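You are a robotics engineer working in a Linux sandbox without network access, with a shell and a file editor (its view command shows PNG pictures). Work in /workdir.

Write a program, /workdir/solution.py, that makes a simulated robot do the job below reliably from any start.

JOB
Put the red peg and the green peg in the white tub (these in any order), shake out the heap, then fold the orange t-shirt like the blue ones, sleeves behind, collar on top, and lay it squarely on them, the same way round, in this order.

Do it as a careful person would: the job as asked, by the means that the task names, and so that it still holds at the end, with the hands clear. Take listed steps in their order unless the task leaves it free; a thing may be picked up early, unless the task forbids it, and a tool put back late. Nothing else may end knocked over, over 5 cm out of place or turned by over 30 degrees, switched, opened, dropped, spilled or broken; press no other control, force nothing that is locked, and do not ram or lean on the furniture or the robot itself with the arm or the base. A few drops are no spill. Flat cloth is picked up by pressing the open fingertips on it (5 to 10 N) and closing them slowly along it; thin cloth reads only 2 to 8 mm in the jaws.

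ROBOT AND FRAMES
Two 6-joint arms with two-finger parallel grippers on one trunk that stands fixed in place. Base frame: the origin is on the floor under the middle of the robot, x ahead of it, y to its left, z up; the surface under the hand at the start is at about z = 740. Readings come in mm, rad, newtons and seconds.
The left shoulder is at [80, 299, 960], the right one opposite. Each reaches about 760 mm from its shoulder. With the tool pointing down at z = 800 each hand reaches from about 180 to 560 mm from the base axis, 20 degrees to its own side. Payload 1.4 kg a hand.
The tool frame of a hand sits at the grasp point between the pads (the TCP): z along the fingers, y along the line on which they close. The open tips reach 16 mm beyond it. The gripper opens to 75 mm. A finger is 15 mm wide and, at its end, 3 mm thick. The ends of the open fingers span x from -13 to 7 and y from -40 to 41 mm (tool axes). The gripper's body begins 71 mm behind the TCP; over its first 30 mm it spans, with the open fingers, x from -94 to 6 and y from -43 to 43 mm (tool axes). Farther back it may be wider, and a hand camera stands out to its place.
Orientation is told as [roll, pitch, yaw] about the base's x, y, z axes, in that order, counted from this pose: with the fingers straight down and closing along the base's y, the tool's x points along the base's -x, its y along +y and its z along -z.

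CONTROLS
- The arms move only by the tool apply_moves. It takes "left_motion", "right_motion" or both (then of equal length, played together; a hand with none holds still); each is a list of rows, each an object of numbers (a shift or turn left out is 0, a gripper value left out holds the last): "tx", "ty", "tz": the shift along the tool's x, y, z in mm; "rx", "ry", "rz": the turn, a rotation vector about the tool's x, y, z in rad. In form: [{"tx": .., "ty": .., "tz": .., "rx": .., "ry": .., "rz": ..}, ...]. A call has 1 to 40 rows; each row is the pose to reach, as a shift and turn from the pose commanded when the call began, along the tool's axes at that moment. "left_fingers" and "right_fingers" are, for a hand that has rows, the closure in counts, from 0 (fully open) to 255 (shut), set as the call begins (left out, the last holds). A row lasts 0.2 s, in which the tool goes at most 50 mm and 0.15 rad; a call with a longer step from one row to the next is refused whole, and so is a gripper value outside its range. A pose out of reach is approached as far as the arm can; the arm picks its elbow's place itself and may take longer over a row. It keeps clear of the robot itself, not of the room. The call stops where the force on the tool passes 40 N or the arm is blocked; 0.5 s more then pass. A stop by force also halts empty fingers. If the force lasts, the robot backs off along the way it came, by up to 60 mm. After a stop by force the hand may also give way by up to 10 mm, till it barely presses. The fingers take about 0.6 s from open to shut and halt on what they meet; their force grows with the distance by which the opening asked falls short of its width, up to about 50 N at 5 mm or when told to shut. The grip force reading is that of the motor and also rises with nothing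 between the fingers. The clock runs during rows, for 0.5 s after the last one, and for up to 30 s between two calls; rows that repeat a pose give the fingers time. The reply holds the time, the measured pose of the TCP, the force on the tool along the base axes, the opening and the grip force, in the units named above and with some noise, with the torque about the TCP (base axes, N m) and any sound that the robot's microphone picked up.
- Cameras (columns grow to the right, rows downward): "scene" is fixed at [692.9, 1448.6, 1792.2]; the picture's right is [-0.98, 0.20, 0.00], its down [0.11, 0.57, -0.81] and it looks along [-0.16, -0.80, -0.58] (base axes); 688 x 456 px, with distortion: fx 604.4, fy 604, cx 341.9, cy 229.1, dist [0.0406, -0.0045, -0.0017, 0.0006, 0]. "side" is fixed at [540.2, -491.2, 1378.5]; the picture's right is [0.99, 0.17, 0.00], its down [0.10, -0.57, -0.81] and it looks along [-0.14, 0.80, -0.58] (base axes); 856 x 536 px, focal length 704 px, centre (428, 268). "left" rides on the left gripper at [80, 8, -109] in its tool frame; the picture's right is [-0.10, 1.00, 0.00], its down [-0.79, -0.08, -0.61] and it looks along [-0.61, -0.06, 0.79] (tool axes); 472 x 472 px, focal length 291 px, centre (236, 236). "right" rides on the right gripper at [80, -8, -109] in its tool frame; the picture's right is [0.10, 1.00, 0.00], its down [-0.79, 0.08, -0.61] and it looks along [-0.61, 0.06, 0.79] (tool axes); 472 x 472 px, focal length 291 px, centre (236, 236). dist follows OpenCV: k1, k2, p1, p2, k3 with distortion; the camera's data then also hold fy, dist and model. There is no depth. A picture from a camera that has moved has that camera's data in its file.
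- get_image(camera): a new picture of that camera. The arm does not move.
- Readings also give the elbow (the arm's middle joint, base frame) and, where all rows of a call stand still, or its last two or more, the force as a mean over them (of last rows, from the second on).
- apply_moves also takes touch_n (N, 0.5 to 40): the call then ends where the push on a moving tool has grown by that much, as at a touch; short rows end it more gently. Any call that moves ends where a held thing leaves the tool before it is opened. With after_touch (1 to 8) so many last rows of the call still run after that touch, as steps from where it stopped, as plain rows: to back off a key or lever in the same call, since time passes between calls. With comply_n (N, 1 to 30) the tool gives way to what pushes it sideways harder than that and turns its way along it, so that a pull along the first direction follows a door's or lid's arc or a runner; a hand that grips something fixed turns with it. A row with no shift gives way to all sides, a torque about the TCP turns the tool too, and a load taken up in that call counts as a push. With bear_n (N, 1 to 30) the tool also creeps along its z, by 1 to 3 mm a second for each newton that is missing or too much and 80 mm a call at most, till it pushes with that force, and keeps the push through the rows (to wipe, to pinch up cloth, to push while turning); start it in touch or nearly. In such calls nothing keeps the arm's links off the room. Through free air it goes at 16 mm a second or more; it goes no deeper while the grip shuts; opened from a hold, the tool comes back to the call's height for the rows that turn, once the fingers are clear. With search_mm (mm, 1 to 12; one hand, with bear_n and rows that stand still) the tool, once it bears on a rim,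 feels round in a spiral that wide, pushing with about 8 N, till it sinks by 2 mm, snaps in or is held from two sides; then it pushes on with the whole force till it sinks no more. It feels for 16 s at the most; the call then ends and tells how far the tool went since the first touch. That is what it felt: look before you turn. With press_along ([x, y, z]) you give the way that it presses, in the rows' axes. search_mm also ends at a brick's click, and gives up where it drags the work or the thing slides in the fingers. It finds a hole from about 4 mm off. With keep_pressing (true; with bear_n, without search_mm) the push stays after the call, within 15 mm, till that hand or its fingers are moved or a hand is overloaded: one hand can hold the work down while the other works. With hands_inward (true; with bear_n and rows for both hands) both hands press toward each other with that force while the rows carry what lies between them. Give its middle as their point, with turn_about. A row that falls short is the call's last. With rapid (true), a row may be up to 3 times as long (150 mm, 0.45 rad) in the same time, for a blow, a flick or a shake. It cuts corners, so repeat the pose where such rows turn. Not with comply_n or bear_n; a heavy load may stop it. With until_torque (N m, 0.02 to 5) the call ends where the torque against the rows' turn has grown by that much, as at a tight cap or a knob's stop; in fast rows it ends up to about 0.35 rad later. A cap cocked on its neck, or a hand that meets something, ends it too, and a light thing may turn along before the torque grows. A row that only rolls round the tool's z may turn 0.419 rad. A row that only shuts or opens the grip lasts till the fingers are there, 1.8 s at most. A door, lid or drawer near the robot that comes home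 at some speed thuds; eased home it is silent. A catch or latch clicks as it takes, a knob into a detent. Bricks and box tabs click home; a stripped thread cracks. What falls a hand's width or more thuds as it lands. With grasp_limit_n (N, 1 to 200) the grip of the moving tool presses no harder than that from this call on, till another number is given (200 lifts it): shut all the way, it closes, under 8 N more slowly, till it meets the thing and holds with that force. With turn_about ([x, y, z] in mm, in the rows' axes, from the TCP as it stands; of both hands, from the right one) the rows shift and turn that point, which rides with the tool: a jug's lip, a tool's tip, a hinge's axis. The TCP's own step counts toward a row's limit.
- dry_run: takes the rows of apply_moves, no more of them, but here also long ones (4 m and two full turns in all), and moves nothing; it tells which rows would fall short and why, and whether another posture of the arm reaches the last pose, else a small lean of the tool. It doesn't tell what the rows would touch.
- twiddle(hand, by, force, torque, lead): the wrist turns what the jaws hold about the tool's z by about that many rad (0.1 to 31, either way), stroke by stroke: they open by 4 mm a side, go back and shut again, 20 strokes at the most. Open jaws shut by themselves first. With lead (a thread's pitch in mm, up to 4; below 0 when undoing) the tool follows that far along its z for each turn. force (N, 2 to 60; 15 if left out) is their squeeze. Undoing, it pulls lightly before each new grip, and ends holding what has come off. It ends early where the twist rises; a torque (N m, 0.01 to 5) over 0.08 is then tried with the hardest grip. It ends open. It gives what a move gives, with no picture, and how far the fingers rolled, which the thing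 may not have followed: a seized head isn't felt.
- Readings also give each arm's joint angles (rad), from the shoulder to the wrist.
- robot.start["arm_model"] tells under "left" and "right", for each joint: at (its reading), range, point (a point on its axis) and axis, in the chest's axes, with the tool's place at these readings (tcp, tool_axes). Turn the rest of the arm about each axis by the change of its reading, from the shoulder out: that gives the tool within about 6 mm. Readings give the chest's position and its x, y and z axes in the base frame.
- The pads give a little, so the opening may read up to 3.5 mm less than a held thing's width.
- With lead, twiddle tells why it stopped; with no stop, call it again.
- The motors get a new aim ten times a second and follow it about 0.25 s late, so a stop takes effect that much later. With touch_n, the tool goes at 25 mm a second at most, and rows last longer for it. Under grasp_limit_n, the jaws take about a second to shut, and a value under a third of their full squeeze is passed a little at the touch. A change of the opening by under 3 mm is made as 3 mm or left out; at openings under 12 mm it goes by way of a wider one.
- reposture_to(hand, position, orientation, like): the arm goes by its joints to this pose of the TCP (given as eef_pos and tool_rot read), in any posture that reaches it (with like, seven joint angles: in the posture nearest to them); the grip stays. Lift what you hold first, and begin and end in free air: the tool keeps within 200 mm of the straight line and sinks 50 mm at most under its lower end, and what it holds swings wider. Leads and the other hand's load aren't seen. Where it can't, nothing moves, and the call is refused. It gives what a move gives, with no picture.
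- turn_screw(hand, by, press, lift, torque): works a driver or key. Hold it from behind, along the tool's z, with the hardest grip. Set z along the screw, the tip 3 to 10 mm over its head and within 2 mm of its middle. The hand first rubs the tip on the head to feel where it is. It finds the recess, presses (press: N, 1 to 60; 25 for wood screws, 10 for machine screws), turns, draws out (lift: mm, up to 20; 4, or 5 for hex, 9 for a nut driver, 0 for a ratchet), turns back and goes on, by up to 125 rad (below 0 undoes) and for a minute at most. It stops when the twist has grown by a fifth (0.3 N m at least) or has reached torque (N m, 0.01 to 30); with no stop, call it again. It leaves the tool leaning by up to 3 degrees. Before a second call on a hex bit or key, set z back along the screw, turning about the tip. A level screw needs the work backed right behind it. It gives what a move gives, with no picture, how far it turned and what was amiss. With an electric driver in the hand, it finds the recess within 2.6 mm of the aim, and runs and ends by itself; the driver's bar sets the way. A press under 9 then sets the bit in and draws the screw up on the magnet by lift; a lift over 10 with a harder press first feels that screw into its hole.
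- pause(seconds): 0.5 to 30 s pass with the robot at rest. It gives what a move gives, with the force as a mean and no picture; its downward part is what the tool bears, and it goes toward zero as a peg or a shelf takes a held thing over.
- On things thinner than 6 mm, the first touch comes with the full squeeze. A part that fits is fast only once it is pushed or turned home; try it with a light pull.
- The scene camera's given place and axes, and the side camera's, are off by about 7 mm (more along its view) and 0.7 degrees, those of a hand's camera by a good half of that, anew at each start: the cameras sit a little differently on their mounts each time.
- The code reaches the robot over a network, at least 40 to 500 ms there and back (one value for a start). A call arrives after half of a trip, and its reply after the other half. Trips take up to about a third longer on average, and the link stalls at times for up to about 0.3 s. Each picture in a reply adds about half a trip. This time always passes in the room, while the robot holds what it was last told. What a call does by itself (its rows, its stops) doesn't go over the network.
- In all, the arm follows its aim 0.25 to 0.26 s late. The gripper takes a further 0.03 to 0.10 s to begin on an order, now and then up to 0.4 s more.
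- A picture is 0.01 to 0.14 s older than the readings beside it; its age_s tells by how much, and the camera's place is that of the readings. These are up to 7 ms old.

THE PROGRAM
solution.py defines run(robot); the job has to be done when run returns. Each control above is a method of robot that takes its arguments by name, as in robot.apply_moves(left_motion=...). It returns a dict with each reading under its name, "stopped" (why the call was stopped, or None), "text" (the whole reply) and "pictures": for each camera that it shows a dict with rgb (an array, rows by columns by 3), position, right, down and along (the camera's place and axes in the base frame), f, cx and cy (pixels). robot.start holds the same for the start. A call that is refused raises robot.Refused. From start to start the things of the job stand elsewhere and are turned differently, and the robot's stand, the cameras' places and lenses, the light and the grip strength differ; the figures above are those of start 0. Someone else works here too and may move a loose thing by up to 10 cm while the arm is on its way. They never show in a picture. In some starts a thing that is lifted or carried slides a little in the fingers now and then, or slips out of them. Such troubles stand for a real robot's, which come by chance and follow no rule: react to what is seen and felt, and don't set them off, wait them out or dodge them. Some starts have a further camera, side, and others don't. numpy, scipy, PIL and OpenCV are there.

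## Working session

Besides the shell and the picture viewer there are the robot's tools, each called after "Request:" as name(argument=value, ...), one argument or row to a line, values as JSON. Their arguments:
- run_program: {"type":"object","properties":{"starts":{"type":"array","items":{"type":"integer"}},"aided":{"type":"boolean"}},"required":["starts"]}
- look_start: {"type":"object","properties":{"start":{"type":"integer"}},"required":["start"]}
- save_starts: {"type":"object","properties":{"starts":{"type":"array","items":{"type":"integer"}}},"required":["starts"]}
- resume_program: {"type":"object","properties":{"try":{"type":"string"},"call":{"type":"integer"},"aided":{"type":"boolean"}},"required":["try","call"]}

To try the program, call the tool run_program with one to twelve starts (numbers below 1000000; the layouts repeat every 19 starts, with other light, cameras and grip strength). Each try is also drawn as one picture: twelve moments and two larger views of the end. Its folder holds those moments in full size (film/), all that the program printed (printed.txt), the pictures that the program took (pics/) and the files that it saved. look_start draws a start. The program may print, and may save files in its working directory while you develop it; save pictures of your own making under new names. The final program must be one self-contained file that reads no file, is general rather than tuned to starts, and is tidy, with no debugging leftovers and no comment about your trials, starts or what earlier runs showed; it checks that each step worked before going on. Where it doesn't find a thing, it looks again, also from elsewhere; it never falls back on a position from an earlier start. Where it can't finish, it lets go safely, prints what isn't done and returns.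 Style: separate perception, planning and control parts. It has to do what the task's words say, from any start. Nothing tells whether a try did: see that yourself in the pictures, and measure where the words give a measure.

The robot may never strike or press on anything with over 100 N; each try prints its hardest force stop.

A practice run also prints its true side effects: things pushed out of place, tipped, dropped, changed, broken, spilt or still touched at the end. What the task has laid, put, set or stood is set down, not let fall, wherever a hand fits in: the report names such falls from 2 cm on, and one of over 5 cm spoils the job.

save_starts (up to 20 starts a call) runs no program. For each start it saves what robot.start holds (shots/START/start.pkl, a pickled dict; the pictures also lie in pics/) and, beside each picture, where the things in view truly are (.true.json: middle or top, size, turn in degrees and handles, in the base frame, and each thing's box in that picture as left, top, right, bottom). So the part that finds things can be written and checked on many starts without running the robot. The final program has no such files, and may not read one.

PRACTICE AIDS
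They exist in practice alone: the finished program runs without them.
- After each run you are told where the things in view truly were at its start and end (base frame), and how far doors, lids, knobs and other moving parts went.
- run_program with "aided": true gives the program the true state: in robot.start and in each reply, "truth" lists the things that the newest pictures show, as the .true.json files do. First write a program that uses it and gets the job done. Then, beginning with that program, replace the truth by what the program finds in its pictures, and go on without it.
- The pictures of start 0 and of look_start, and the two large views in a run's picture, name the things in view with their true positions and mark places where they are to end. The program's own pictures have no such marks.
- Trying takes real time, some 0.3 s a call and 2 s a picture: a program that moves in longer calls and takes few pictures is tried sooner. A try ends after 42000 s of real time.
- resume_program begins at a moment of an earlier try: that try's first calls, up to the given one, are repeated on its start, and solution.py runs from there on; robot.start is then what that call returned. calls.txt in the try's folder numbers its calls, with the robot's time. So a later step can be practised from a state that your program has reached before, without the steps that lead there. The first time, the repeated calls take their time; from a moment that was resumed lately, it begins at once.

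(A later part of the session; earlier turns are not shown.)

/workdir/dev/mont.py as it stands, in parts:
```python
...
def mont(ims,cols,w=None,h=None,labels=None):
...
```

View /workdir/view/a.png

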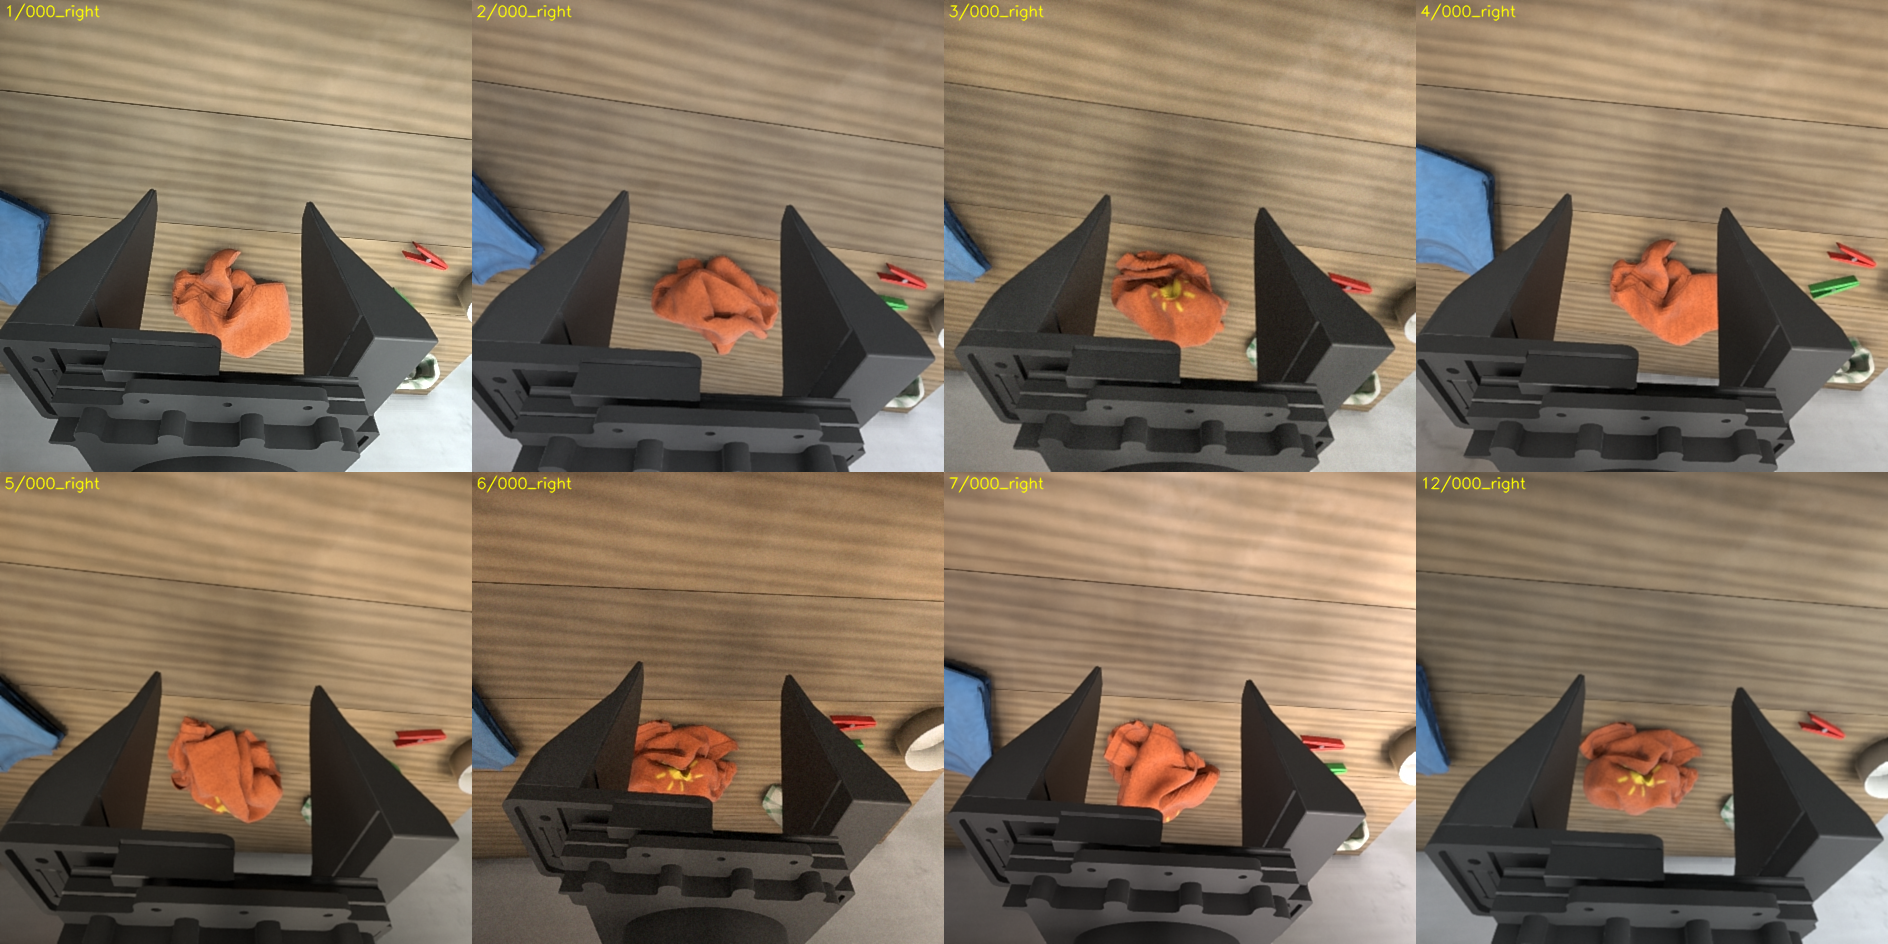

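Request:
look_start(
  start=7,
)

```text
clock: 0.0
left_eef_pos: [284.9, 271.6, 1033.4]
left_tool_rot: [-0.009, 0.002, -0.002]
left_force: [-0.3, -0.2, -1.1]
left_wrist_torque: [0.0, 0.01, -0.03]
left_width: 75.0
left_finger_force: 0.1
left_joint angles: [0.099, 0.012, 0.0, 1.602, 1.529, 1.562, 0.098]
left_elbow: [83.0, 297.9, 1224.0]
right_eef_pos: [271.8, -23.1, 979.4]
right_tool_rot: [0.002, -0.002, 0.005]
right_force: [-0.4, -0.6, 0.0]
right_wrist_torque: [0.02, 0.0, -0.02]
right_width: 75.0
right_finger_force: 0.0
right_joint angles: [0.826, 0.41, 0.0, 1.332, 1.398, 1.571, 0.82]
right_elbow: [145.0, -208.0, 1201.9]
chest position: [-0.1, 0.0, 960.0]
chest axes: [[1.0, 0.0, 0.0], [0.0, 1.0, 0.0], [0.0, 0.0, 1.0]]
pictures: runs/002_start7/pics/000_scene.png, runs/002_start7/pics/000_right.png, runs/002_start7/pics/000_left.png, runs/002_start7/pics/000_side.png
```

View /workdir/view/a.png

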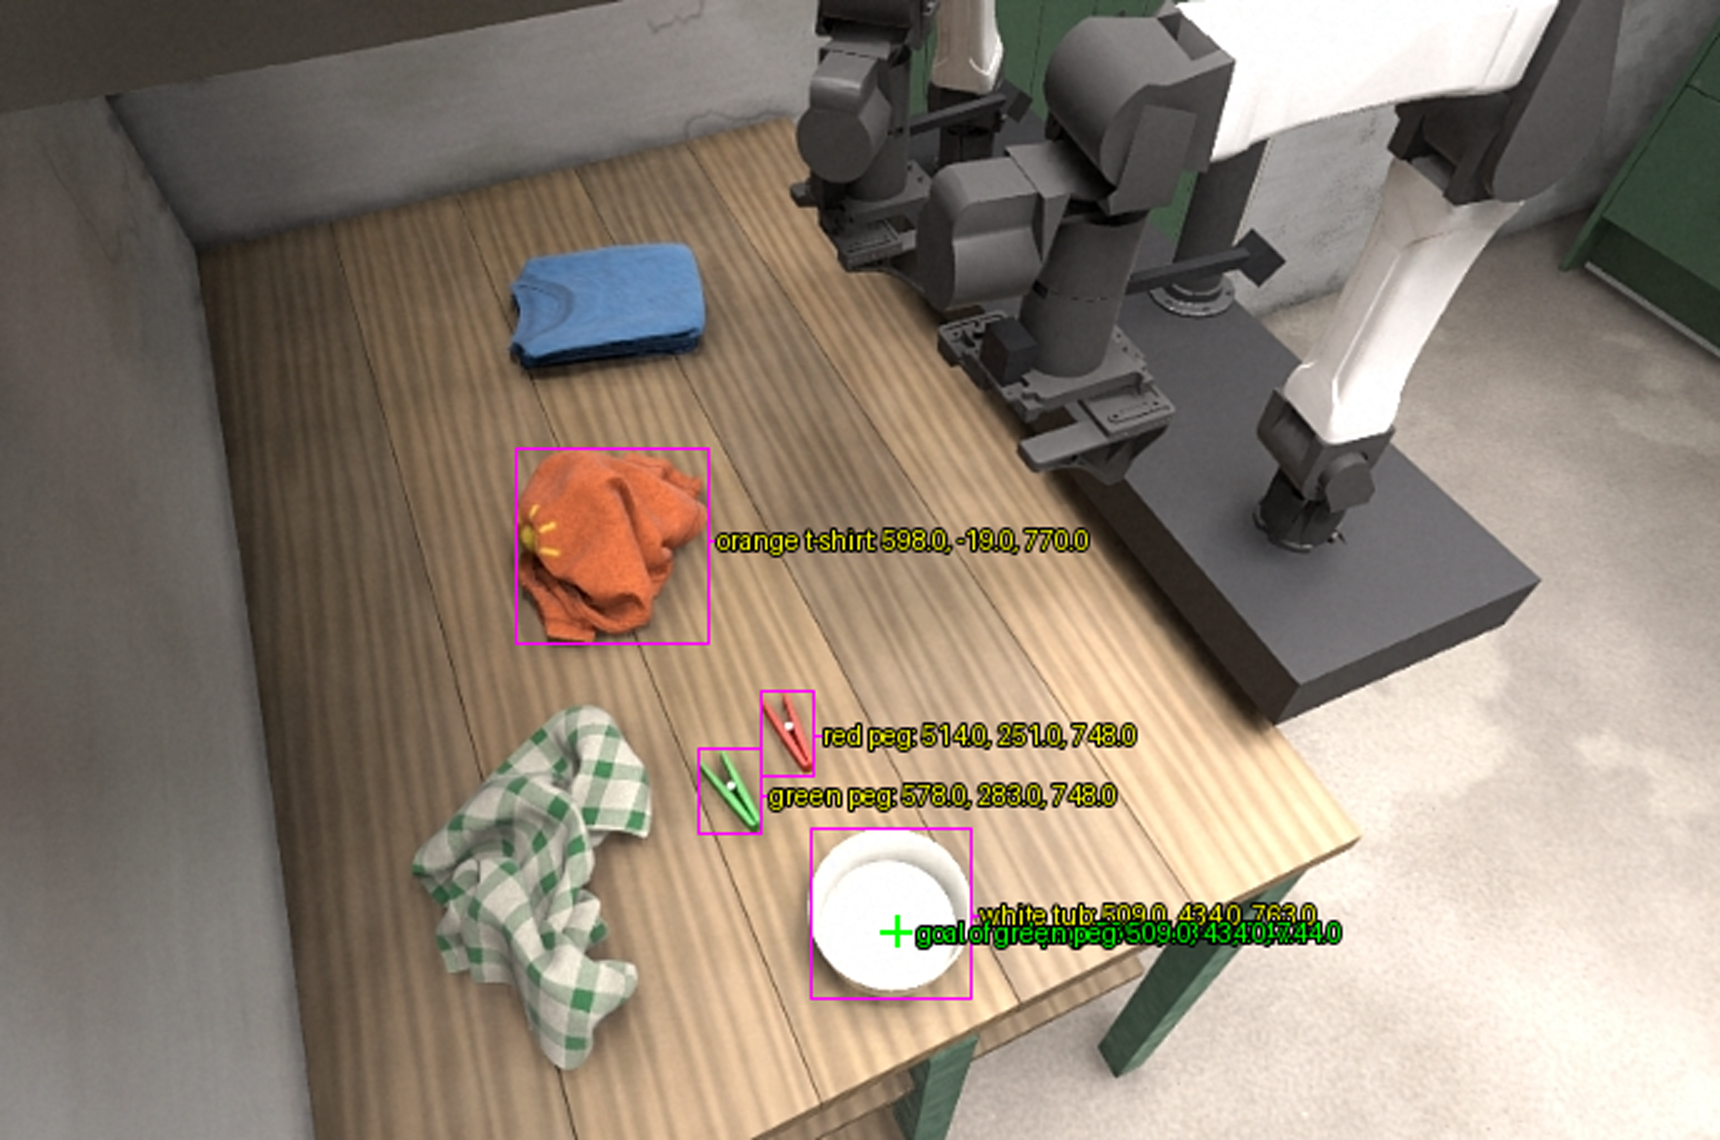

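```bash
cd /workdir; mkdir -p src; cat > src/a_head.py <<'E'
import time

import cv2
import numpy as np
from scipy import ndimage, optimize
from scipy.spatial.transform import Rotation

HANDS = ("left", "right")
SIDE = {"left": 1.0, "right": -1.0}
OTHER = {"left": "right", "right": "left"}
UP = np.array([0.0, 0.0, 1.0])
TOOL_DOWN = np.diag([-1.0, 1.0, -1.0])


def vec(*values):
    return np.array(values, float)


def unit(v):
    return np.asarray(v, float) / (np.linalg.norm(v) + 1e-12)


def turn(rotvec):
    return cv2.Rodrigues(np.asarray(rotvec, float))[0]


def rotvec_of(matrix):
    return Rotation.from_matrix(matrix).as_rotvec()


def wrap(angle):
    return (angle + np.pi) % (2 * np.pi) - np.pi
E
cat > dev/kin0.py <<'E'
exec(open('/workdir/src/a_head.py').read())
import pickle
d=pickle.load(open('/workdir/shots/0/start.pkl','rb'))
def fk(m,q):
    R=np.eye(3);t=np.zeros(3);pts=[];ax=[]
    for i in range(7):
        a=np.array(m['axis'][i]);p=np.array(m['point'][i])
        pts.append(R@p+t);ax.append(R@a)
        Ri=turn(a*(q[i]-m['at'][i]))
        t=t+R@(p-Ri@p);R=R@Ri
    return R@np.array(m['tool_axes']).T,R@np.array(m['tcp'])+t,np.array(pts),np.array(ax)
np.set_printoptions(precision=3,suppress=True)
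for s in (0,5):
  d=pickle.load(open(f'/workdir/shots/{s}/start.pkl','rb'))
  for h in HANDS:
    R,p,pts,ax=fk(d['arm_model'][h],[0,0,0,np.pi/2,0,np.pi/2,0]);print(h,R,p,np.c_[pts,ax],sep='\n')
E
python3 dev/kin0.py
```

```text
left
[[ 0. -0.  1.]
 [ 0.  1.  0.]
 [-1.  0.  0.]]
[565.327 300.042 280.106]
[[ 60.    300.    -40.9     0.      0.     -1.   ]
 [ 80.042 299.972   0.      0.      1.      0.   ]
 [ 80.042 299.972   0.      0.      0.      0.   ]
 [ 79.992 299.979 264.026   0.      1.     -0.   ]
 [324.965 300.019 324.029   0.      1.     -0.   ]
 [399.006 300.031 363.532  -0.      0.      1.   ]
 [434.266 299.998 324.023  -1.     -0.     -0.   ]]
right
[[ 0.  0.  1.]
 [ 0.  1. -0.]
 [-1.  0.  0.]]
[ 565.325 -300.088  280.074]
[[  60.    -300.     -40.9      0.       0.       1.   ]
 [  79.942 -299.968    0.       0.       1.       0.   ]
 [  79.942 -299.968    0.       0.       0.       0.   ]
 [  79.979 -299.978  263.964    0.       1.       0.   ]
 [ 324.993 -300.032  324.062    0.       1.       0.   ]
 [ 399.061 -299.973  363.546    0.      -0.      -1.   ]
 [ 434.299 -300.041  324.109    1.      -0.       0.   ]]
left
[[ 0.  0.  1.]
 [-0.  1. -0.]
 [-1. -0.  0.]]
[565.235 300.009 280.105]
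[[ 60.    300.    -40.9     0.      0.     -1.   ]
 [ 80.038 299.972   0.     -0.      1.      0.   ]
 [ 80.038 299.972   0.      0.      0.      0.   ]
 [ 79.982 299.942 263.956  -0.      1.      0.   ]
 [324.957 299.994 324.034  -0.      1.      0.   ]
 [398.981 299.988 363.545  -0.     -0.      1.   ]
 [434.266 299.983 324.055  -1.      0.     -0.   ]]
right
[[-0.  0.  1.]
 [ 0.  1. -0.]
 [-1.  0.  0.]]
[ 565.273 -300.037  279.889]
[[  60.    -300.     -40.9      0.       0.       1.   ]
 [  80.017 -299.959    0.       0.       1.       0.   ]
 [  80.017 -299.959    0.       0.       0.       0.   ]
 [  80.044 -299.936  264.009    0.       1.      -0.   ]
 [ 325.027 -299.995  323.975    0.       1.       0.   ]
 [ 398.957 -299.975  363.458    0.      -0.      -1.   ]
 [ 434.327 -300.087  323.969    1.      -0.       0.   ]]
```

```bash
cd /workdir; cat > src/b_kin.py <<'E'


# ---------------------------------------------------------------- arm geometry
BASE = {hand: vec(60.0, 300.0 * SIDE[hand], 960.0) for hand in HANDS}
SHOULDER_OUT, UPPER_ARM, FOREARM, FOREARM_RISE, WRIST_LINK = 20.0, 264.0, 245.0, 60.0, 74.0
WRIST_TO_TCP = vec(44.0, 0.0, 166.3)
TOOL_AHEAD = np.array([[0.0, 0.0, 1.0], [0.0, 1.0, 0.0], [-1.0, 0.0, 0.0]])
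JOINT_LOW = vec(-2.58, -1.535, 0.035, -1.535, 0.035, -2.059)
JOINT_HIGH = vec(3.01, 2.059, 3.054, 1.535, 3.106, 2.059)


def rot_x(a):
    c, s = np.cos(a), np.sin(a)
    return np.array([[1, 0, 0], [0, c, -s], [0, s, c]])


def rot_y(a):
    c, s = np.cos(a), np.sin(a)
    return np.array([[c, 0, s], [0, 1, 0], [-s, 0, c]])


def rot_z(a):
    c, s = np.cos(a), np.sin(a)
    return np.array([[c, -s, 0], [s, c, 0], [0, 0, 1]])


def attitude(yaw, lean=0.0, roll=0.0):
    """Tool axes: fingers lean from straight down toward the heading yaw, then roll about them."""
    return rot_z(yaw) @ rot_y(-lean) @ TOOL_DOWN @ rot_z(roll)


def forward(hand, q):
    s = SIDE[hand]
    frame = rot_z(-s * q[0])
    point = BASE[hand] + frame @ vec(SHOULDER_OUT, 0, 0)
    frame = frame @ rot_y(q[1])
    point = point + frame @ vec(0, 0, UPPER_ARM)
    frame = frame @ rot_y(q[2] - np.pi / 2)
    point = point + frame @ vec(FOREARM, 0, FOREARM_RISE)
    frame = frame @ rot_y(q[3])
    point = point + frame @ vec(WRIST_LINK, 0, 0)
    frame = frame @ rot_z(s * (q[4] - np.pi / 2)) @ rot_x(-s * q[5]) @ TOOL_AHEAD
    return point + frame @ WRIST_TO_TCP, frame


def inverse(hand, pos, axes):
    """Joint angles for a tool pose, or None where the wrist lies beyond the arm's length."""
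    s = SIDE[hand]
    wrist = pos - axes @ WRIST_TO_TCP - BASE[hand]
    heading = np.arctan2(wrist[1], wrist[0])
    local = rot_z(-heading) @ axes @ TOOL_AHEAD.T
    pitch = np.arctan2(-local[2, 0], local[0, 0])
    swing = np.arcsin(np.clip(local[1, 0], -1, 1))
    roll = np.arctan2(-local[1, 2], local[1, 1])
    out = np.hypot(wrist[0], wrist[1]) - SHOULDER_OUT - WRIST_LINK * np.cos(pitch)
    rise = wrist[2] + WRIST_LINK * np.sin(pitch)
    fore = np.hypot(FOREARM, FOREARM_RISE)
    cos_bend = (out ** 2 + rise ** 2 - UPPER_ARM ** 2 - fore ** 2) / (2 * UPPER_ARM * fore)
    if abs(cos_bend) > 1:
        return None
    bend = np.arccos(cos_bend)
    shoulder = np.arctan2(out, rise) - np.arctan2(fore * np.sin(bend), UPPER_ARM + fore * cos_bend)
    elbow = bend + np.arctan2(FOREARM_RISE, FOREARM)
    return vec(-s * heading, shoulder, elbow, pitch - shoulder - elbow + np.pi / 2,
               np.pi / 2 + s * swing, -s * roll)


def joint_room(hand, pos, axes):
    """How far the nearest joint is from its stop, in rad; negative out of reach."""
    q = inverse(hand, pos, axes)
    if q is None:
        return -1.0
    stretch = q[2] - np.arctan2(FOREARM_RISE, FOREARM) - 0.15
    return min((q - JOINT_LOW).min(), (JOINT_HIGH - q).min(), stretch)
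E
cat > dev/t1.py <<'E'
for f in ('a_head','b_kin'): exec(open(f'/workdir/src/{f}.py').read())
import pickle
np.set_printoptions(precision=3,suppress=True,linewidth=200)
for s in (0,5,12):
  d=pickle.load(open(f'/workdir/shots/{s}/start.pkl','rb'))
  for h in HANDS:
    q=np.delete(d[h+'_joint angles'],2); p,R=forward(h,q)
    Rr=Rotation.from_euler('xyz',d[h+'_tool_rot']).as_matrix()@TOOL_DOWN
    print(p-d[h+'_eef_pos'],rotvec_of(R@Rr.T),inverse(h,p,R)-q)
# min lean for reach, right hand, tips on table
print('y\\x',list(range(200,760,40)))
for y in range(-500,350,50):
    row=[]
    for x in range(200,760,40):
        yaw=np.arctan2(y+300,x-60);r=-1
        for l in range(0,90,2):
            A=attitude(yaw,np.radians(l))
            if joint_room('right',vec(x,y,740)-16*A[:,2],A)>0.05: r=l;break
        row.append(r)
    print(y,row)
print('height')
for z in range(900,1550,50):
    row=[]
    for r_ in range(200,760,40):
        r=-1
        for l in range(0,130,2):
            A=attitude(0,np.radians(l))
            if joint_room('right',vec(60+r_,-300,z),A)>0.03: r=l;break
        row.append(r)
    print(z,row)
E
python3 dev/t1.py
```

```text
[-0.05   0.109  0.29 ] [0.    0.001 0.002] [ 0. -0.  0. -0.  0.  0.]
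[ 0.28   0.123 -0.098] [ 0.001 -0.002 -0.   ] [ 0.  0.  0. -0.  0.  0.]
[ 0.188 -0.288 -0.126] [-0.001 -0.001  0.   ] [ 0. -0. -0.  0.  0.  0.]
[-0.202  0.012 -0.469] [-0.001  0.001  0.   ] [ 0.  0. -0.  0.  0. -0.]
[-0.363 -0.081 -0.279] [-0.     0.001  0.   ] [0. 0. 0. 0. 0. 0.]
[ 0.097 -0.069 -0.245] [-0.001  0.    -0.003] [ 0. -0. -0.  0.  0. -0.]
y\x [200, 240, 280, 320, 360, 400, 440, 480, 520, 560, 600, 640, 680, 720]
-500 [0, 0, 0, 0, 0, 0, 0, 0, 4, 12, 20, 28, 38, 48]
-450 [0, 0, 0, 0, 0, 0, 0, 0, 0, 8, 16, 26, 34, 44]
-400 [0, 0, 0, 0, 0, 0, 0, 0, 0, 6, 14, 24, 32, 42]
-350 [0, 0, 0, 0, 0, 0, 0, 0, 0, 4, 12, 22, 30, 40]
-300 [0, 0, 0, 0, 0, 0, 0, 0, 0, 4, 12, 22, 30, 40]
-250 [0, 0, 0, 0, 0, 0, 0, 0, 0, 4, 12, 22, 30, 40]
-200 [0, 0, 0, 0, 0, 0, 0, 0, 0, 6, 14, 24, 32, 42]
-150 [0, 0, 0, 0, 0, 0, 0, 0, 0, 8, 16, 26, 34, 44]
-100 [0, 0, 0, 0, 0, 0, 0, 0, 4, 12, 20, 28, 38, 48]
-50 [0, 0, 0, 0, 0, 0, 0, 2, 8, 16, 24, 32, 42, 52]
0 [0, 0, 0, 0, 0, 0, 0, 8, 14, 22, 30, 38, 48, 58]
50 [0, 0, 0, 0, 0, 0, 8, 14, 20, 28, 36, 44, 54, 68]
100 [0, 0, 0, 0, 4, 10, 16, 22, 28, 36, 42, 52, 64, -1]
150 [0, 0, 4, 8, 12, 18, 24, 30, 36, 44, 52, 62, -1, -1]
200 [8, 10, 14, 18, 22, 26, 32, 38, 44, 52, 64, -1, -1, -1]
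250 [18, 20, 24, 28, 32, 36, 42, 48, 56, 66, -1, -1, -1, -1]
300 [30, 32, 34, 38, 42, 48, 54, 62, 74, -1, -1, -1, -1, -1]
height
900 [0, 0, 0, 0, 0, 0, 0, 6, 16, 24, 34, 42, 52, 64]
950 [0, 0, 0, 0, 0, 0, 6, 12, 20, 30, 38, 46, 56, 68]
1000 [0, 0, 0, 0, 2, 8, 12, 18, 26, 36, 44, 52, 60, 72]
1050 [8, 8, 8, 10, 12, 16, 20, 26, 34, 42, 50, 58, 66, 78]
1100 [22, 20, 18, 20, 22, 24, 28, 34, 42, 48, 56, 64, 72, 84]
1150 [34, 30, 30, 30, 32, 34, 38, 44, 50, 56, 64, 72, 80, 92]
1200 [44, 42, 40, 40, 42, 44, 48, 54, 60, 66, 72, 80, 88, 102]
1250 [54, 52, 50, 50, 52, 54, 58, 64, 68, 74, 80, 88, 98, 120]
1300 [64, 62, 60, 60, 62, 66, 70, 74, 78, 84, 90, 98, 112, -1]
1350 [74, 72, 72, 72, 74, 78, 80, 84, 88, 94, 102, 112, -1, -1]
1400 [84, 84, 84, 84, 86, 88, 92, 96, 100, 106, 114, -1, -1, -1]
1450 [96, 96, 96, 96, 98, 100, 102, 106, 112, 120, -1, -1, -1, -1]
1500 [108, 108, 108, 108, 110, 112, 116, 120, 128, -1, -1, -1, -1, -1]
```

```bash
cd /workdir; cat > dev/t2.py <<'E'
for f in ('a_head','b_kin'): exec(open(f'/workdir/src/{f}.py').read())
import pickle,json,sys
sys.path.insert(0,'dev');from mont import mont
def proj(p,P):
    R=np.array([p['right'],p['down'],p['along']]);c=(P-p['position'])@R.T
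    z=np.maximum(c[...,2],1);x=c[...,0]/z;y=c[...,1]/z
    if 'dist' in p:
        k1,k2,p1,p2,k3=p['dist'];r2=np.minimum(x*x+y*y,2);g=1+k1*r2+k2*r2**2
        x,y=x*g+2*p1*x*y+p2*(r2+2*x*x),y*g+p1*(r2+2*y*y)+2*p2*x*y
    return np.stack([p['cx']+p['f']*x,p['cy']+p.get('fy',p['f'])*y],-1)
X,Y=np.meshgrid(np.arange(1000,50,-3.),np.arange(650,-950,-3.),indexing='ij')
P=np.stack([X,Y,X*0+740],-1)
ims=[]
for s in (0,1,7,9):
    d=pickle.load(open(f'/workdir/shots/{s}/start.pkl','rb'))
    T=json.load(open(f'shots/{s}/pics/000_scene.true.json'))['things']
    for c in ('scene','left','right'):
        p=d['pictures'][c];uv=proj(p,P).astype(np.float32)-0.5
        im=cv2.remap(p['rgb'][...,::-1],uv[...,0],uv[...,1],cv2.INTER_LINEAR)
        for x in range(100,1000,100):
            for y in range(-900,700,100): cv2.circle(im,(int((650-y)/3),int((1000-x)/3)),2 if y==0 or x==500 else 1,(255,255,255),-1)
        for t in T:
            if 'centre' in t: cv2.circle(im,(int((650-t['centre'][1])/3),int((1000-t['centre'][0])/3)),2,(255,0,255),-1)
        ims.append(im)
cv2.imwrite('view/a.png',mont(ims,3))
E
python3 dev/t2.py
```

```text
(no output)
```

View /workdir/view/a.png

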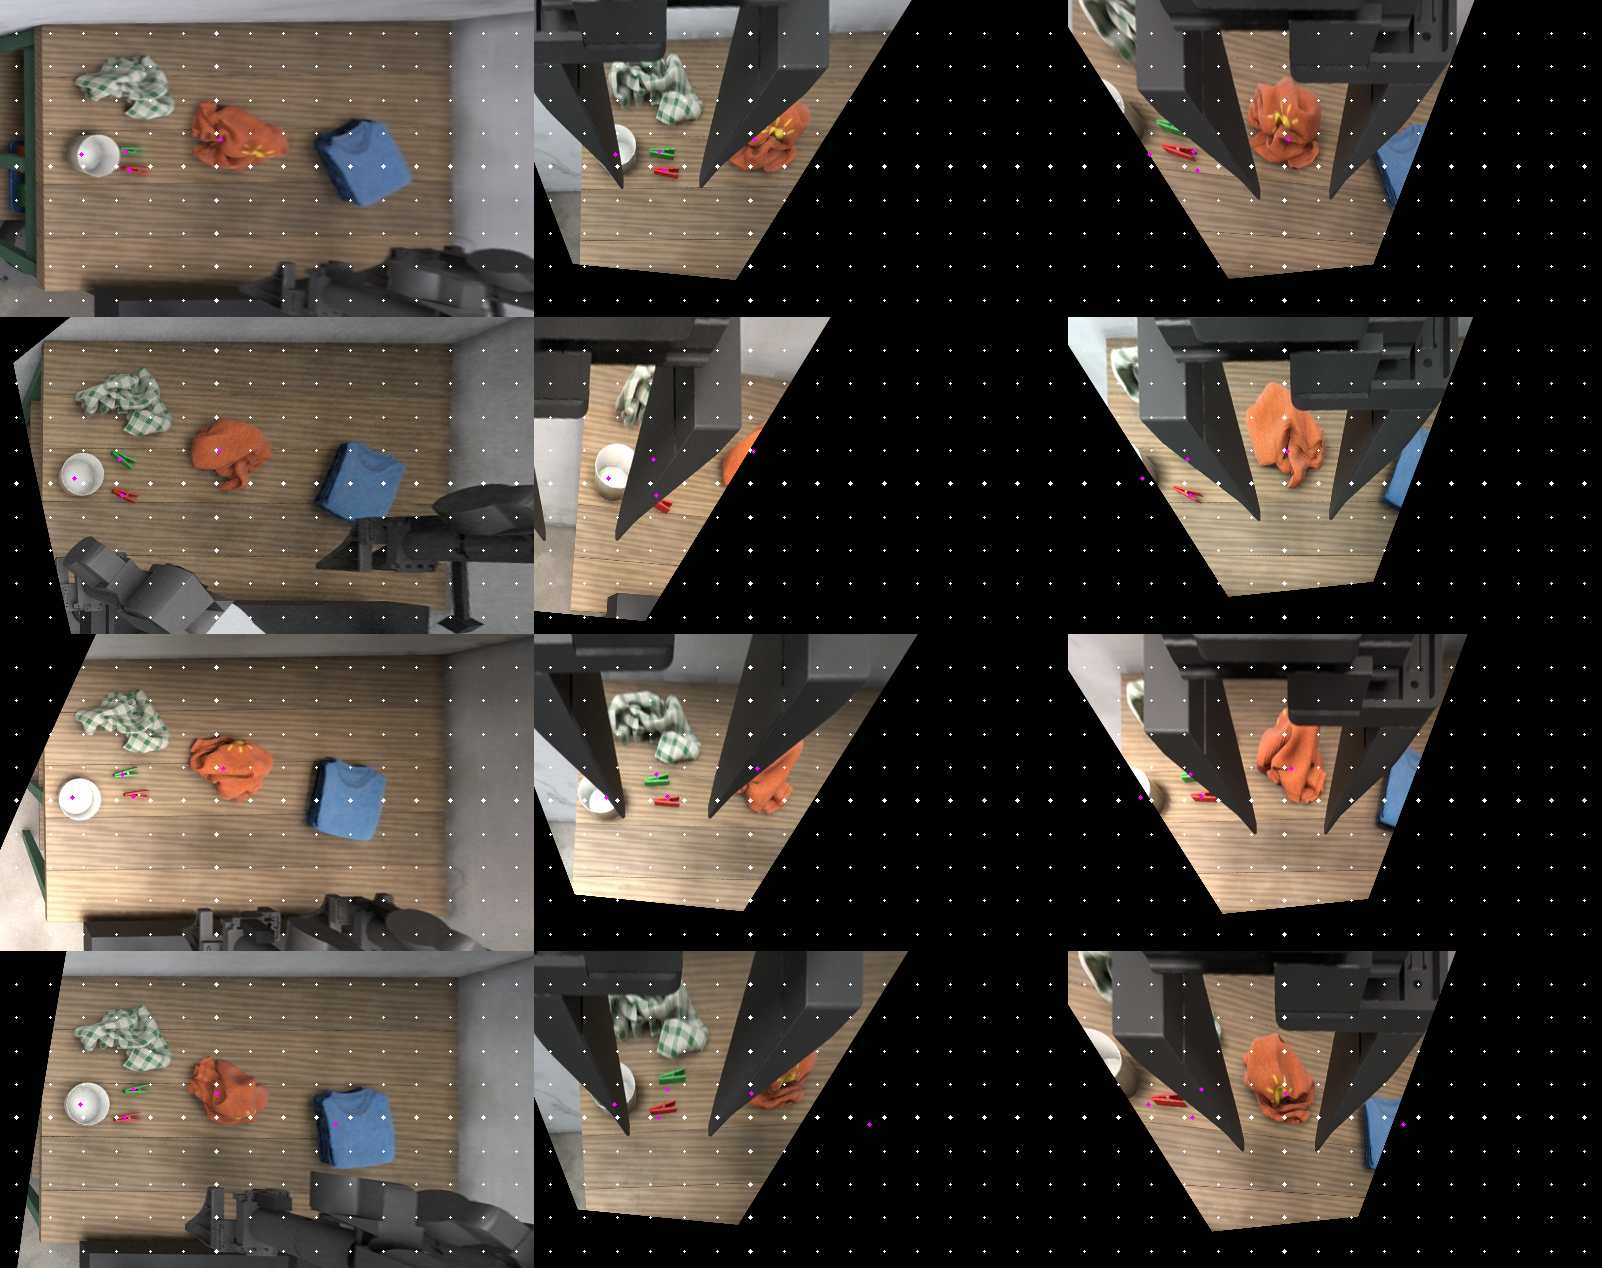

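```bash
cd /workdir; cat > dev/rig0.py <<'E'

import pickle, os
class Rig:
    def __init__(s, robot):
        s.robot=robot; s.state=robot.start; s.log=[]
    def pose(s,h):
        return np.array(s.state[h+'_eef_pos']), Rotation.from_euler('xyz',s.state[h+'_tool_rot']).as_matrix()@TOOL_DOWN
    def call(s,name,**kw):
        t=time.time(); r=getattr(s.robot,name)(**kw)
        if 'left_eef_pos' in r: s.state=r
        print('CALL',len(s.log),name,'real %.1f'%(time.time()-t),'clock',r.get('clock'),r.get('stopped'),list(r.get('pictures',{})),flush=True)
        s.log.append((name,kw,r)); return r
    def go(s,goals,step=40,grip=None,hold=0,**kw):
        n=1;rel={}
        for h,(p,R) in goals.items():
            p0,R0=s.pose(h); d=R0.T@(p-p0); w=rotvec_of(R0.T@R); rel[h]=(d,w)
            n=max(n,int(np.ceil(np.linalg.norm(d)/step)),int(np.ceil(np.linalg.norm(w)/0.14)))
        for h,(d,w) in rel.items():
            kw[h+'_motion']=[dict(zip(('tx','ty','tz','rx','ry','rz'),map(float,np.r_[d,w]*min(k+1,n)/n))) for k in range(n+hold)]
            if grip is not None: kw[h+'_fingers']=grip
        r=s.call('apply_moves',**kw)
        for h,(p,R) in goals.items():
            p0,R0=s.pose(h); print('   ',h,np.round(p0),'err',np.round(p0-p,1),np.round(rotvec_of(R0@R.T),3),'F',r[h+'_force'],'w',r[h+'_width'],r[h+'_finger_force'])
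        return r
    def pic(s,c): return s.call('get_image',camera=c)
    def save(s):
        pickle.dump((s.robot.start,s.log),open('log.pkl','wb'))
E
cat > dev/e1.py <<'E'

def run(robot):
    g=Rig(robot); D=np.radians
    print(os.getcwd())
    try:
        views=[((330,200,1010),-20,0,0),((330,150,1010),-50,0,0),((400,200,1000),-90,0,0),((350,300,1000),20,0,0),((400,170,1120),-30,25,0),((400,200,900),-20,-15,0),((300,130,900),-10,15,0)]
        for k,(p,yaw,lean,roll) in enumerate(views):
            r=g.go({h:(vec(p[0],p[1]*SIDE[h],p[2]),attitude(D(yaw)*SIDE[h],D(lean),D(roll)*SIDE[h])) for h in HANDS})
            if k==0: print(r['text'],r.keys())
            for h in HANDS: r=g.pic(h)
            if k==0: print(r['text'],r.keys())
        g.go({'left':(vec(280,300,1000),attitude(0,0)),'right':(vec(540,-40,900),attitude(0.5,0.7))})
        sh=[t for t in robot.start['truth'] if 'orange' in t['name']][0]
        c=np.array(sh['centre'])
        g.go({'right':(vec(c[0],c[1],775),attitude(0.5,0.6))},step=20)
        g.pic('right')
        g.go({'right':g.pose('right')},grip=255,hold=4)
        g.go({'right':(vec(480,-20,1300),attitude(0.6,1.3))})
        r=g.pic('scene'); print(r['truth'])
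        g.pic('side');g.pic('left')
        r=robot.dry_run(right_motion=[dict(tx=0,tz=500)]); print(r)
    finally:
        g.save()
E
cat src/a_head.py src/b_kin.py dev/rig0.py dev/e1.py > solution.py
```

```text
(no output)
```

Request:
run_program(
  starts=[7],
  aided=true,
)

```text
start 7: the program ran to its end; ended at 40 s after 30 calls; force stops 0; side effects: child tee is still touched; picture: runs/003_start7/film.png
truly, at the start (base frame, mm): red peg middle [514.0, 251.0, 748.0], turned -89.0 degrees; peg tub top [509.0, 434.0, 744.0], turned -78.0 degrees; green peg middle [578.0, 283.0, 748.0], turned -80.0 degrees; orange t-shirt middle [598.0, -19.0, 770.0], its own corners (two of the hem, then the upper outer ends) [[590.0, 52.0, 742.0], [596.0, -3.0, 741.0], [496.0, -55.0, 741.0], [673.0, 41.0, 741.0]], the middle of its top edge [571.0, -104.0, 745.0], 20% lying open; white tub middle [509.0, 434.0, 763.0], turned -78.0 degrees
truly, at the end (base frame, mm): red peg middle [514.0, 251.0, 748.0], turned -89.0 degrees; peg tub top [509.0, 434.0, 744.0], turned -78.0 degrees; green peg middle [578.0, 283.0, 748.0], turned -80.0 degrees; orange t-shirt middle [505.0, -2.0, 1210.0], its own corners (two of the hem, then the upper outer ends) [[474.0, 33.0, 1155.0], [507.0, 13.0, 1216.0], [448.0, -44.0, 1141.0], [492.0, 62.0, 1060.0]], the middle of its top edge [485.0, -27.0, 1130.0], 13% lying open; white tub middle [509.0, 434.0, 763.0], turned -78.0 degrees
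ply_moves real 78.9 clock 33.6 None []
    right [608. -15. 784.] err [ 0.7 -0.3 -1.4] [0. 0. 0.] F [-5.0, -1.6, 1.6] w 9.8 54.3
CALL 25 apply_moves real 77.2 clock 37.4 None []
    right [ 490.  -22. 1280.] err [ 10.3  -1.5 -20.3] [-0.021  0.034 -0.003] F [-2.3, -1.6, -2.3] w 9.8 54.2
CALL 26 get_image real 8.1 clock None None ['scene']
[{'name': 'red peg', 'centre': [514.0, 251.0, 748.0], 'size': [76.0, 24.0, 16.0], 'yaw': -89.0, 'tilt': 0, 'foot_top_z': [740.0, 756.0]}, {'name': 'peg tub', 'top': [509.0, 434.0, 744.0], 'size': [76.0, 76.0], 'yaw': -78.0}, {'name': 'green peg', 'centre': [578.0, 283.0, 748.0], 'size': [76.0, 24.0, 16.0], 'yaw': -80.0, 'tilt': 0, 'foot_top_z': [740.0, 756.0]}, {'name': 'orange t-shirt', 'centre': [505.0, -2.0, 1210.0], 'corners': [[454.0, 57.0, 1144.0], [430.0, -51.0, 1197.0], [552.0, -47.0, 1249.0], [587.0, 45.0, 1085.0]], 'top_z': 1312.0, 'own_corners': [[474.0, 32.0, 1155.0], [506.0, 13.0, 1216.0], [450.0, -46.0, 1141.0], [491.0, 60.0, 1059.0]], 'lies_open': 0.12, 'neck': [486.0, -28.0, 1131.0]}, {'name': 'white tub', 'centre': [509.0, 434.0, 763.0], 'size': [120.0, 117.0, 45.0], 'yaw': -78.0, 'tilt': 0, 'foot_top_z': [740.0, 785.0]}]
CALL 27 get_image real 11.4 clock None None ['side']
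CALL 28 get_image real 11.3 clock None None ['left']
{'stopped': None, 'text': 'right hand would fall short: row 1 (row 1: the arm is stretched; short by 495.0 mm and 0.0 rad; no clear posture reaches the last pose from here)', 'right hand would fall short': 'row 1 (row 1: the arm is stretched; short by 495.0 mm and 0.0 rad; no clear posture reaches the last pose from here)', 'truth': [{'name': 'red peg', 'centre': [514.0, 251.0, 748.0], 'size': [76.0, 24.0, 16.0], 'yaw': -89.0, 'tilt': 0, 'foot_top_z': [740.0, 756.0]}, {'name': 'peg tub', 'top': [509.0, 434.0, 744.0], 'size': [76.0, 76.0], 'yaw': -78.0}, {'name': 'green peg', 'centre': [578.0, 283.0, 748.0], 'size': [76.0, 24.0, 16.0], 'yaw': -80.0, 'tilt': 0, 'foot_top_z': [740.0, 756.0]}, {'name': 'orange t-shirt', 'centre': [505.0, -2.0, 1210.0], 'corners': [[456.0, 58.0, 1144.0], [430.0, -51.0, 1197.0], [494.0, -82.0, 1203.0], [592.0, 39.0, 1077.0]], 'top_z': 1312.0, 'own_corners': [[475.0, 32.0, 1155.0], [507.0, 13.0, 1216.0], [449.0, -45.0, 1141.0], [494.0, 62.0, 1060.0]], 'lies_open': 0.13, 'neck': [487.0, -28.0, 1130.0]}, {'name': 'white tub', 'centre': [509.0, 434.0, 763.0], 'size': [120.0, 117.0, 45.0], 'yaw': -78.0, 'tilt': 0, 'foot_top_z': [740.0, 785.0]}], 'pictures': {}}
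```

```bash
cd /workdir; ls runs/003_start7 runs/003_start7/*/; cut -c1-400 runs/003_start7/printed.txt | head -90; head -c 1500 runs/003_start7/calls.txt
```

```text
runs/003_start7:
calls.txt
film
film.png
log.pkl
pics
printed.txt
solution.py

runs/003_start7/film/:
00_0s.png
01_5s.png
02_5s.png
03_13s.png
04_20s.png
05_20s.png
06_27s.png
07_27s.png
08_34s.png
09_38s.png
10_38s.png
11_40s.png

runs/003_start7/pics/:
000_left.json
000_left.png
000_right.json
000_right.png
000_scene.json
000_scene.png
000_side.json
000_side.png
002_left.json
002_left.png
003_right.json
003_right.png
005_left.json
005_left.png
007_right.json
007_right.png
009_left.json
009_left.png
010_right.json
010_right.png
013_left.json
013_left.png
014_right.json
014_right.png
016_left.json
016_left.png
017_right.json
017_right.png
020_left.json
020_left.png
021_right.json
021_right.png
023_left.json
023_left.png
024_right.json
024_right.png
028_right.json
028_right.png
032_scene.json
032_scene.png
033_side.json
033_side.png
034_left.json
034_left.png
/workdir/runs/003_start7
CALL 0 apply_moves real 1.4 clock 1.9 None []
    left [ 326.  201. 1011.] err [-3.7  0.9  1. ] [-0.007  0.007  0.015] F [0.0, 0.5, -0.8] w 75.0 0.2
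    right [ 332. -202. 1006.] err [ 1.8 -1.8 -3.6] [-0.01   0.013 -0.003] F [-2.5, -0.5, -4.1] w 75.0 0.0
clock: 1.9
left_eef_pos: [326.3, 200.9, 1011.0]
left_tool_rot: [-0.009, 0.004, -0.334]
left_force: [0.0, 0.5, -0.8]
left_wrist_torque: [-0.02, 0.05, 0.07]
left_width: 75.0
left_finger_force: 0.2
left_joint angles: [0.349, 0.227, 0.0, 1.45, 1.468, 1.562, 0.016]
left_elbow: [134.0, 273.0, 1217.2]
right_eef_pos: [331.8, -201.8, 1006.4]
right_tool_rot: [-0.005, 0.016, 0.346]
right_force: [-2.5, -0.5, -4.1]
right_wrist_torque: [-0.04, -0.09, -0.03]
right_width: 75.0
right_finger_force: 0.0
right_joint angles: [0.349, 0.253, 0.0, 1.436, 1.466, 1.576, 0.003]
right_elbow: [141.0, -271.0, 1216.0]
left joints allow a turn about the tool's z of: [2.094, -2.094]
right joints allow a turn about the tool's z of: [2.094, -2.094]
chest position: [-0.1, 0.0, 960.0]
chest axes: [[1.0, 0.0, 0.0], [0.0, 1.0, 0.0], [0.0, 0.0, 1.0]] dict_keys(['stopped', 'text', 'clock', 'left_eef_pos', 'left_tool_rot', 'left_force', 'left_wrist_torque', 'left_width', 'left_finger_force', 'left_joint angles', 'left_elbow', 'right_eef_pos', 'right_tool_rot', 'right_force', 'right_wrist_torque', 'right_width', 'right_finger_force', 'right_joint angles', 'right_elbow', "left joints 
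CALL 1 get_image real 0.7 clock None None ['left']
CALL 2 get_image real 0.7 clock None None ['right']
taken dict_keys(['stopped', 'text', 'taken', 'truth', 'pictures'])
CALL 3 apply_moves real 1.3 clock 4.8 None []
    left [ 331.  149. 1009.] err [ 1.3 -0.8 -0.9] [-0.005 -0.008 -0.005] F [0.1, -0.5, -0.5] w 75.0 0.1
    right [ 328. -151. 1016.] err [-2.3 -0.6  5.5] [ 0.01  -0.018 -0.009] F [-0.8, -1.7, -0.7] w 75.0 0.1
CALL 4 get_image real 0.6 clock None None ['left']
CALL 5 get_image real 0.7 clock None None ['right']
CALL 6 apply_moves real 1.5 clock 8.2 None []
    left [ 399.  196. 1001.] err [-1.  -3.5  0.7] [ 0.003  0.002 -0.004] F [-5.6, 0.8, -1.6] w 75.0 0.0
    right [ 398. -196. 1001.] err [-2.4  3.5  0.7] [-0.003  0.011  0.01 ] F [-8.3, -3.2, -4.4] w 75.0 0.0
CALL 7 get_image real 0.6 clock None None ['left']
CALL 8 get_image real 0.7 clock None None ['right']
CALL 9 apply_moves real 2.5 clock 13.1 None []
    left [ 354.  301. 1000.] err [ 4.5  1.4 -0.1] [ 0.007  0.008 -0.017] F [5.7, -1.7, 1.1] w 75.0 0.1
    right [ 354. -300.  996.] err [ 4.4 -0.3 -4.1] [-0.001  0.01   0.012] F [5.7, 0.6, 2.1] w 75.0 0.1
CALL 10 get_image real 0.7 clock None None ['left']
CALL 11 get_image real 0.6 clock None None ['right']
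CALL 12 apply_moves real 1.5 clock 16.7 None []
    left [ 400.  175. 1121.] err [-0.4  4.7  0.6] [ 0.004 -0.015  0.026] F [-6.0, 3.2, -9.2] w 75.0 0.0
    right [ 400. -173. 1122.] err [-0.2 -3.4  2.4] [ 0.002 -0.022 -0.024] F [-7.6, -3.2, -9.6] w 75.0 0.1
CALL 13 get_image real 0.6 clock None None ['left']
CALL 14 get_image real 0.6 clock None None ['right']
CALL 15 apply_moves real 1.4 clock 20.0 None []
    left [397. 194. 900.] err [-2.8 -5.9 -0.1] [-0.009  0.009 -0.027] F [0.3, -0.7, -0.4] w 75.0 0.0
    right [ 395. -197.  901.] err [-5.1  3.1  1.2] [0.009 0.007 0.023] F [-10.7, -2.5, -2.0] w 75.0 0.0
CALL 16 get_image real 0.7 clock None None ['left']
CALL 17 get_image real 0.6 clock None None ['right']
CALL 18 apply_moves real 1.3 clock 23.2 None []
    left [304. 130. 898.] err [ 3.5  0.4 -1.6] [0.005 0.008 0.007] F [5.6, -2.4, 0.4] w 75.0 0.1
    right [ 303. -129.  898.] err [ 3.   0.8 -2.4] [-0.002  0.014 -0.002] F [5.9, 2.9, 0.7] w 75.0 0.1
CALL 19 get_image real 0.6 clock None None ['left']
CALL 20 get_image real 0.6 clock None None ['right']
CALL 21 apply_moves real 1.5 clock 26.8 None []
    left [ 274.  299. 1000.] err [-5.8 -0.9 -0.2] [ 0.008 -0.012  0.011] F [-5.6, 0.2, -4.2] w 75.0 0.0
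    right [536. -42. 905.] err [-4.  -2.3  4.9] [-0.009 -0.008 -0.014] F [-10.8, -4.7, -0.9] w 75.0 0.1
CALL 22 apply_moves real 15.5 clock 29.4 None []
    right [607. -15. 786.] err [ 9.3  4.4 10.7] [ 0.012 -0.027  0.004] F [-1.1, -1.9, 0.8] w 75.0 0.1
CALL 23 get_image real 7.3 clock None None ['right']
CALL 24 apply_moves real 78.9 clock 33.6 None []
    right [608. -15. 784.] err [ 0.7 -0.3 -1.4] [0. 0. 0.] F [-5.0, -1.6, 1.6] w 9.8 54.3
CALL 25 apply_moves real 77.2 clock 37.4 None []
    right [ 490.  -22. 1280.] err [ 10.3  -1.5 -20.3] [-0.021  0.034 -0.003] F [-2.3, -1.6, -2.3] w 9.8 54.2
CALL 26 get_image real 8.1 clock None None ['scene']
[{'name': 'red peg', 'centre': [514.0, 251.0, 748.0], 'size': [76.0, 24.0, 16.0], 'yaw': -89.0, 'tilt': 0, 'foot_top_z': [740.0, 756.0]}, {'name': 'peg tub', 'top': [509.0, 434.0, 744.0], 'size': [76.0, 76.0], 'yaw': -78.0}, {'name': 'green peg', 'centre': [578.0, 283.0, 748.0], 'size': [76.0, 24.0, 16.0], 'yaw': -80.0, 'tilt': 0, 'foot_top_z': [740.0, 756.0]}, {'name': 'orange t-shirt', 'centre':
CALL 27 get_image real 11.4 clock None None ['side']
CALL 28 get_image real 11.3 clock None None ['left']
{'stopped': None, 'text': 'right hand would fall short: row 1 (row 1: the arm is stretched; short by 495.0 mm and 0.0 rad; no clear posture reaches the last pose from here)', 'right hand would fall short': 'row 1 (row 1: the arm is stretched; short by 495.0 mm and 0.0 rad; no clear posture reaches the last pose from here)', 'truth': [{'name': 'red peg', 'centre': [514.0, 251.0, 748.0], 'size': [76
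1 1.9 s apply_moves
2 2.3 s get_image
3 2.9 s get_image
4 4.8 s apply_moves
5 5.2 s get_image
6 5.8 s get_image
7 8.2 s apply_moves
8 8.6 s get_image
9 9.2 s get_image
10 13.1 s apply_moves
11 13.6 s get_image
12 14.2 s get_image
13 16.7 s apply_moves
14 17.1 s get_image
15 17.7 s get_image
16 20.0 s apply_moves
17 20.4 s get_image
18 21.1 s get_image
19 23.2 s apply_moves
20 23.7 s get_image
21 24.3 s get_image
22 26.8 s apply_moves
23 29.4 s apply_moves
24 29.9 s get_image
25 33.6 s apply_moves
26 37.4 s apply_moves
27 37.8 s get_image
28 38.5 s get_image
29 39.1 s get_image
30 39.7 s dry_run
```

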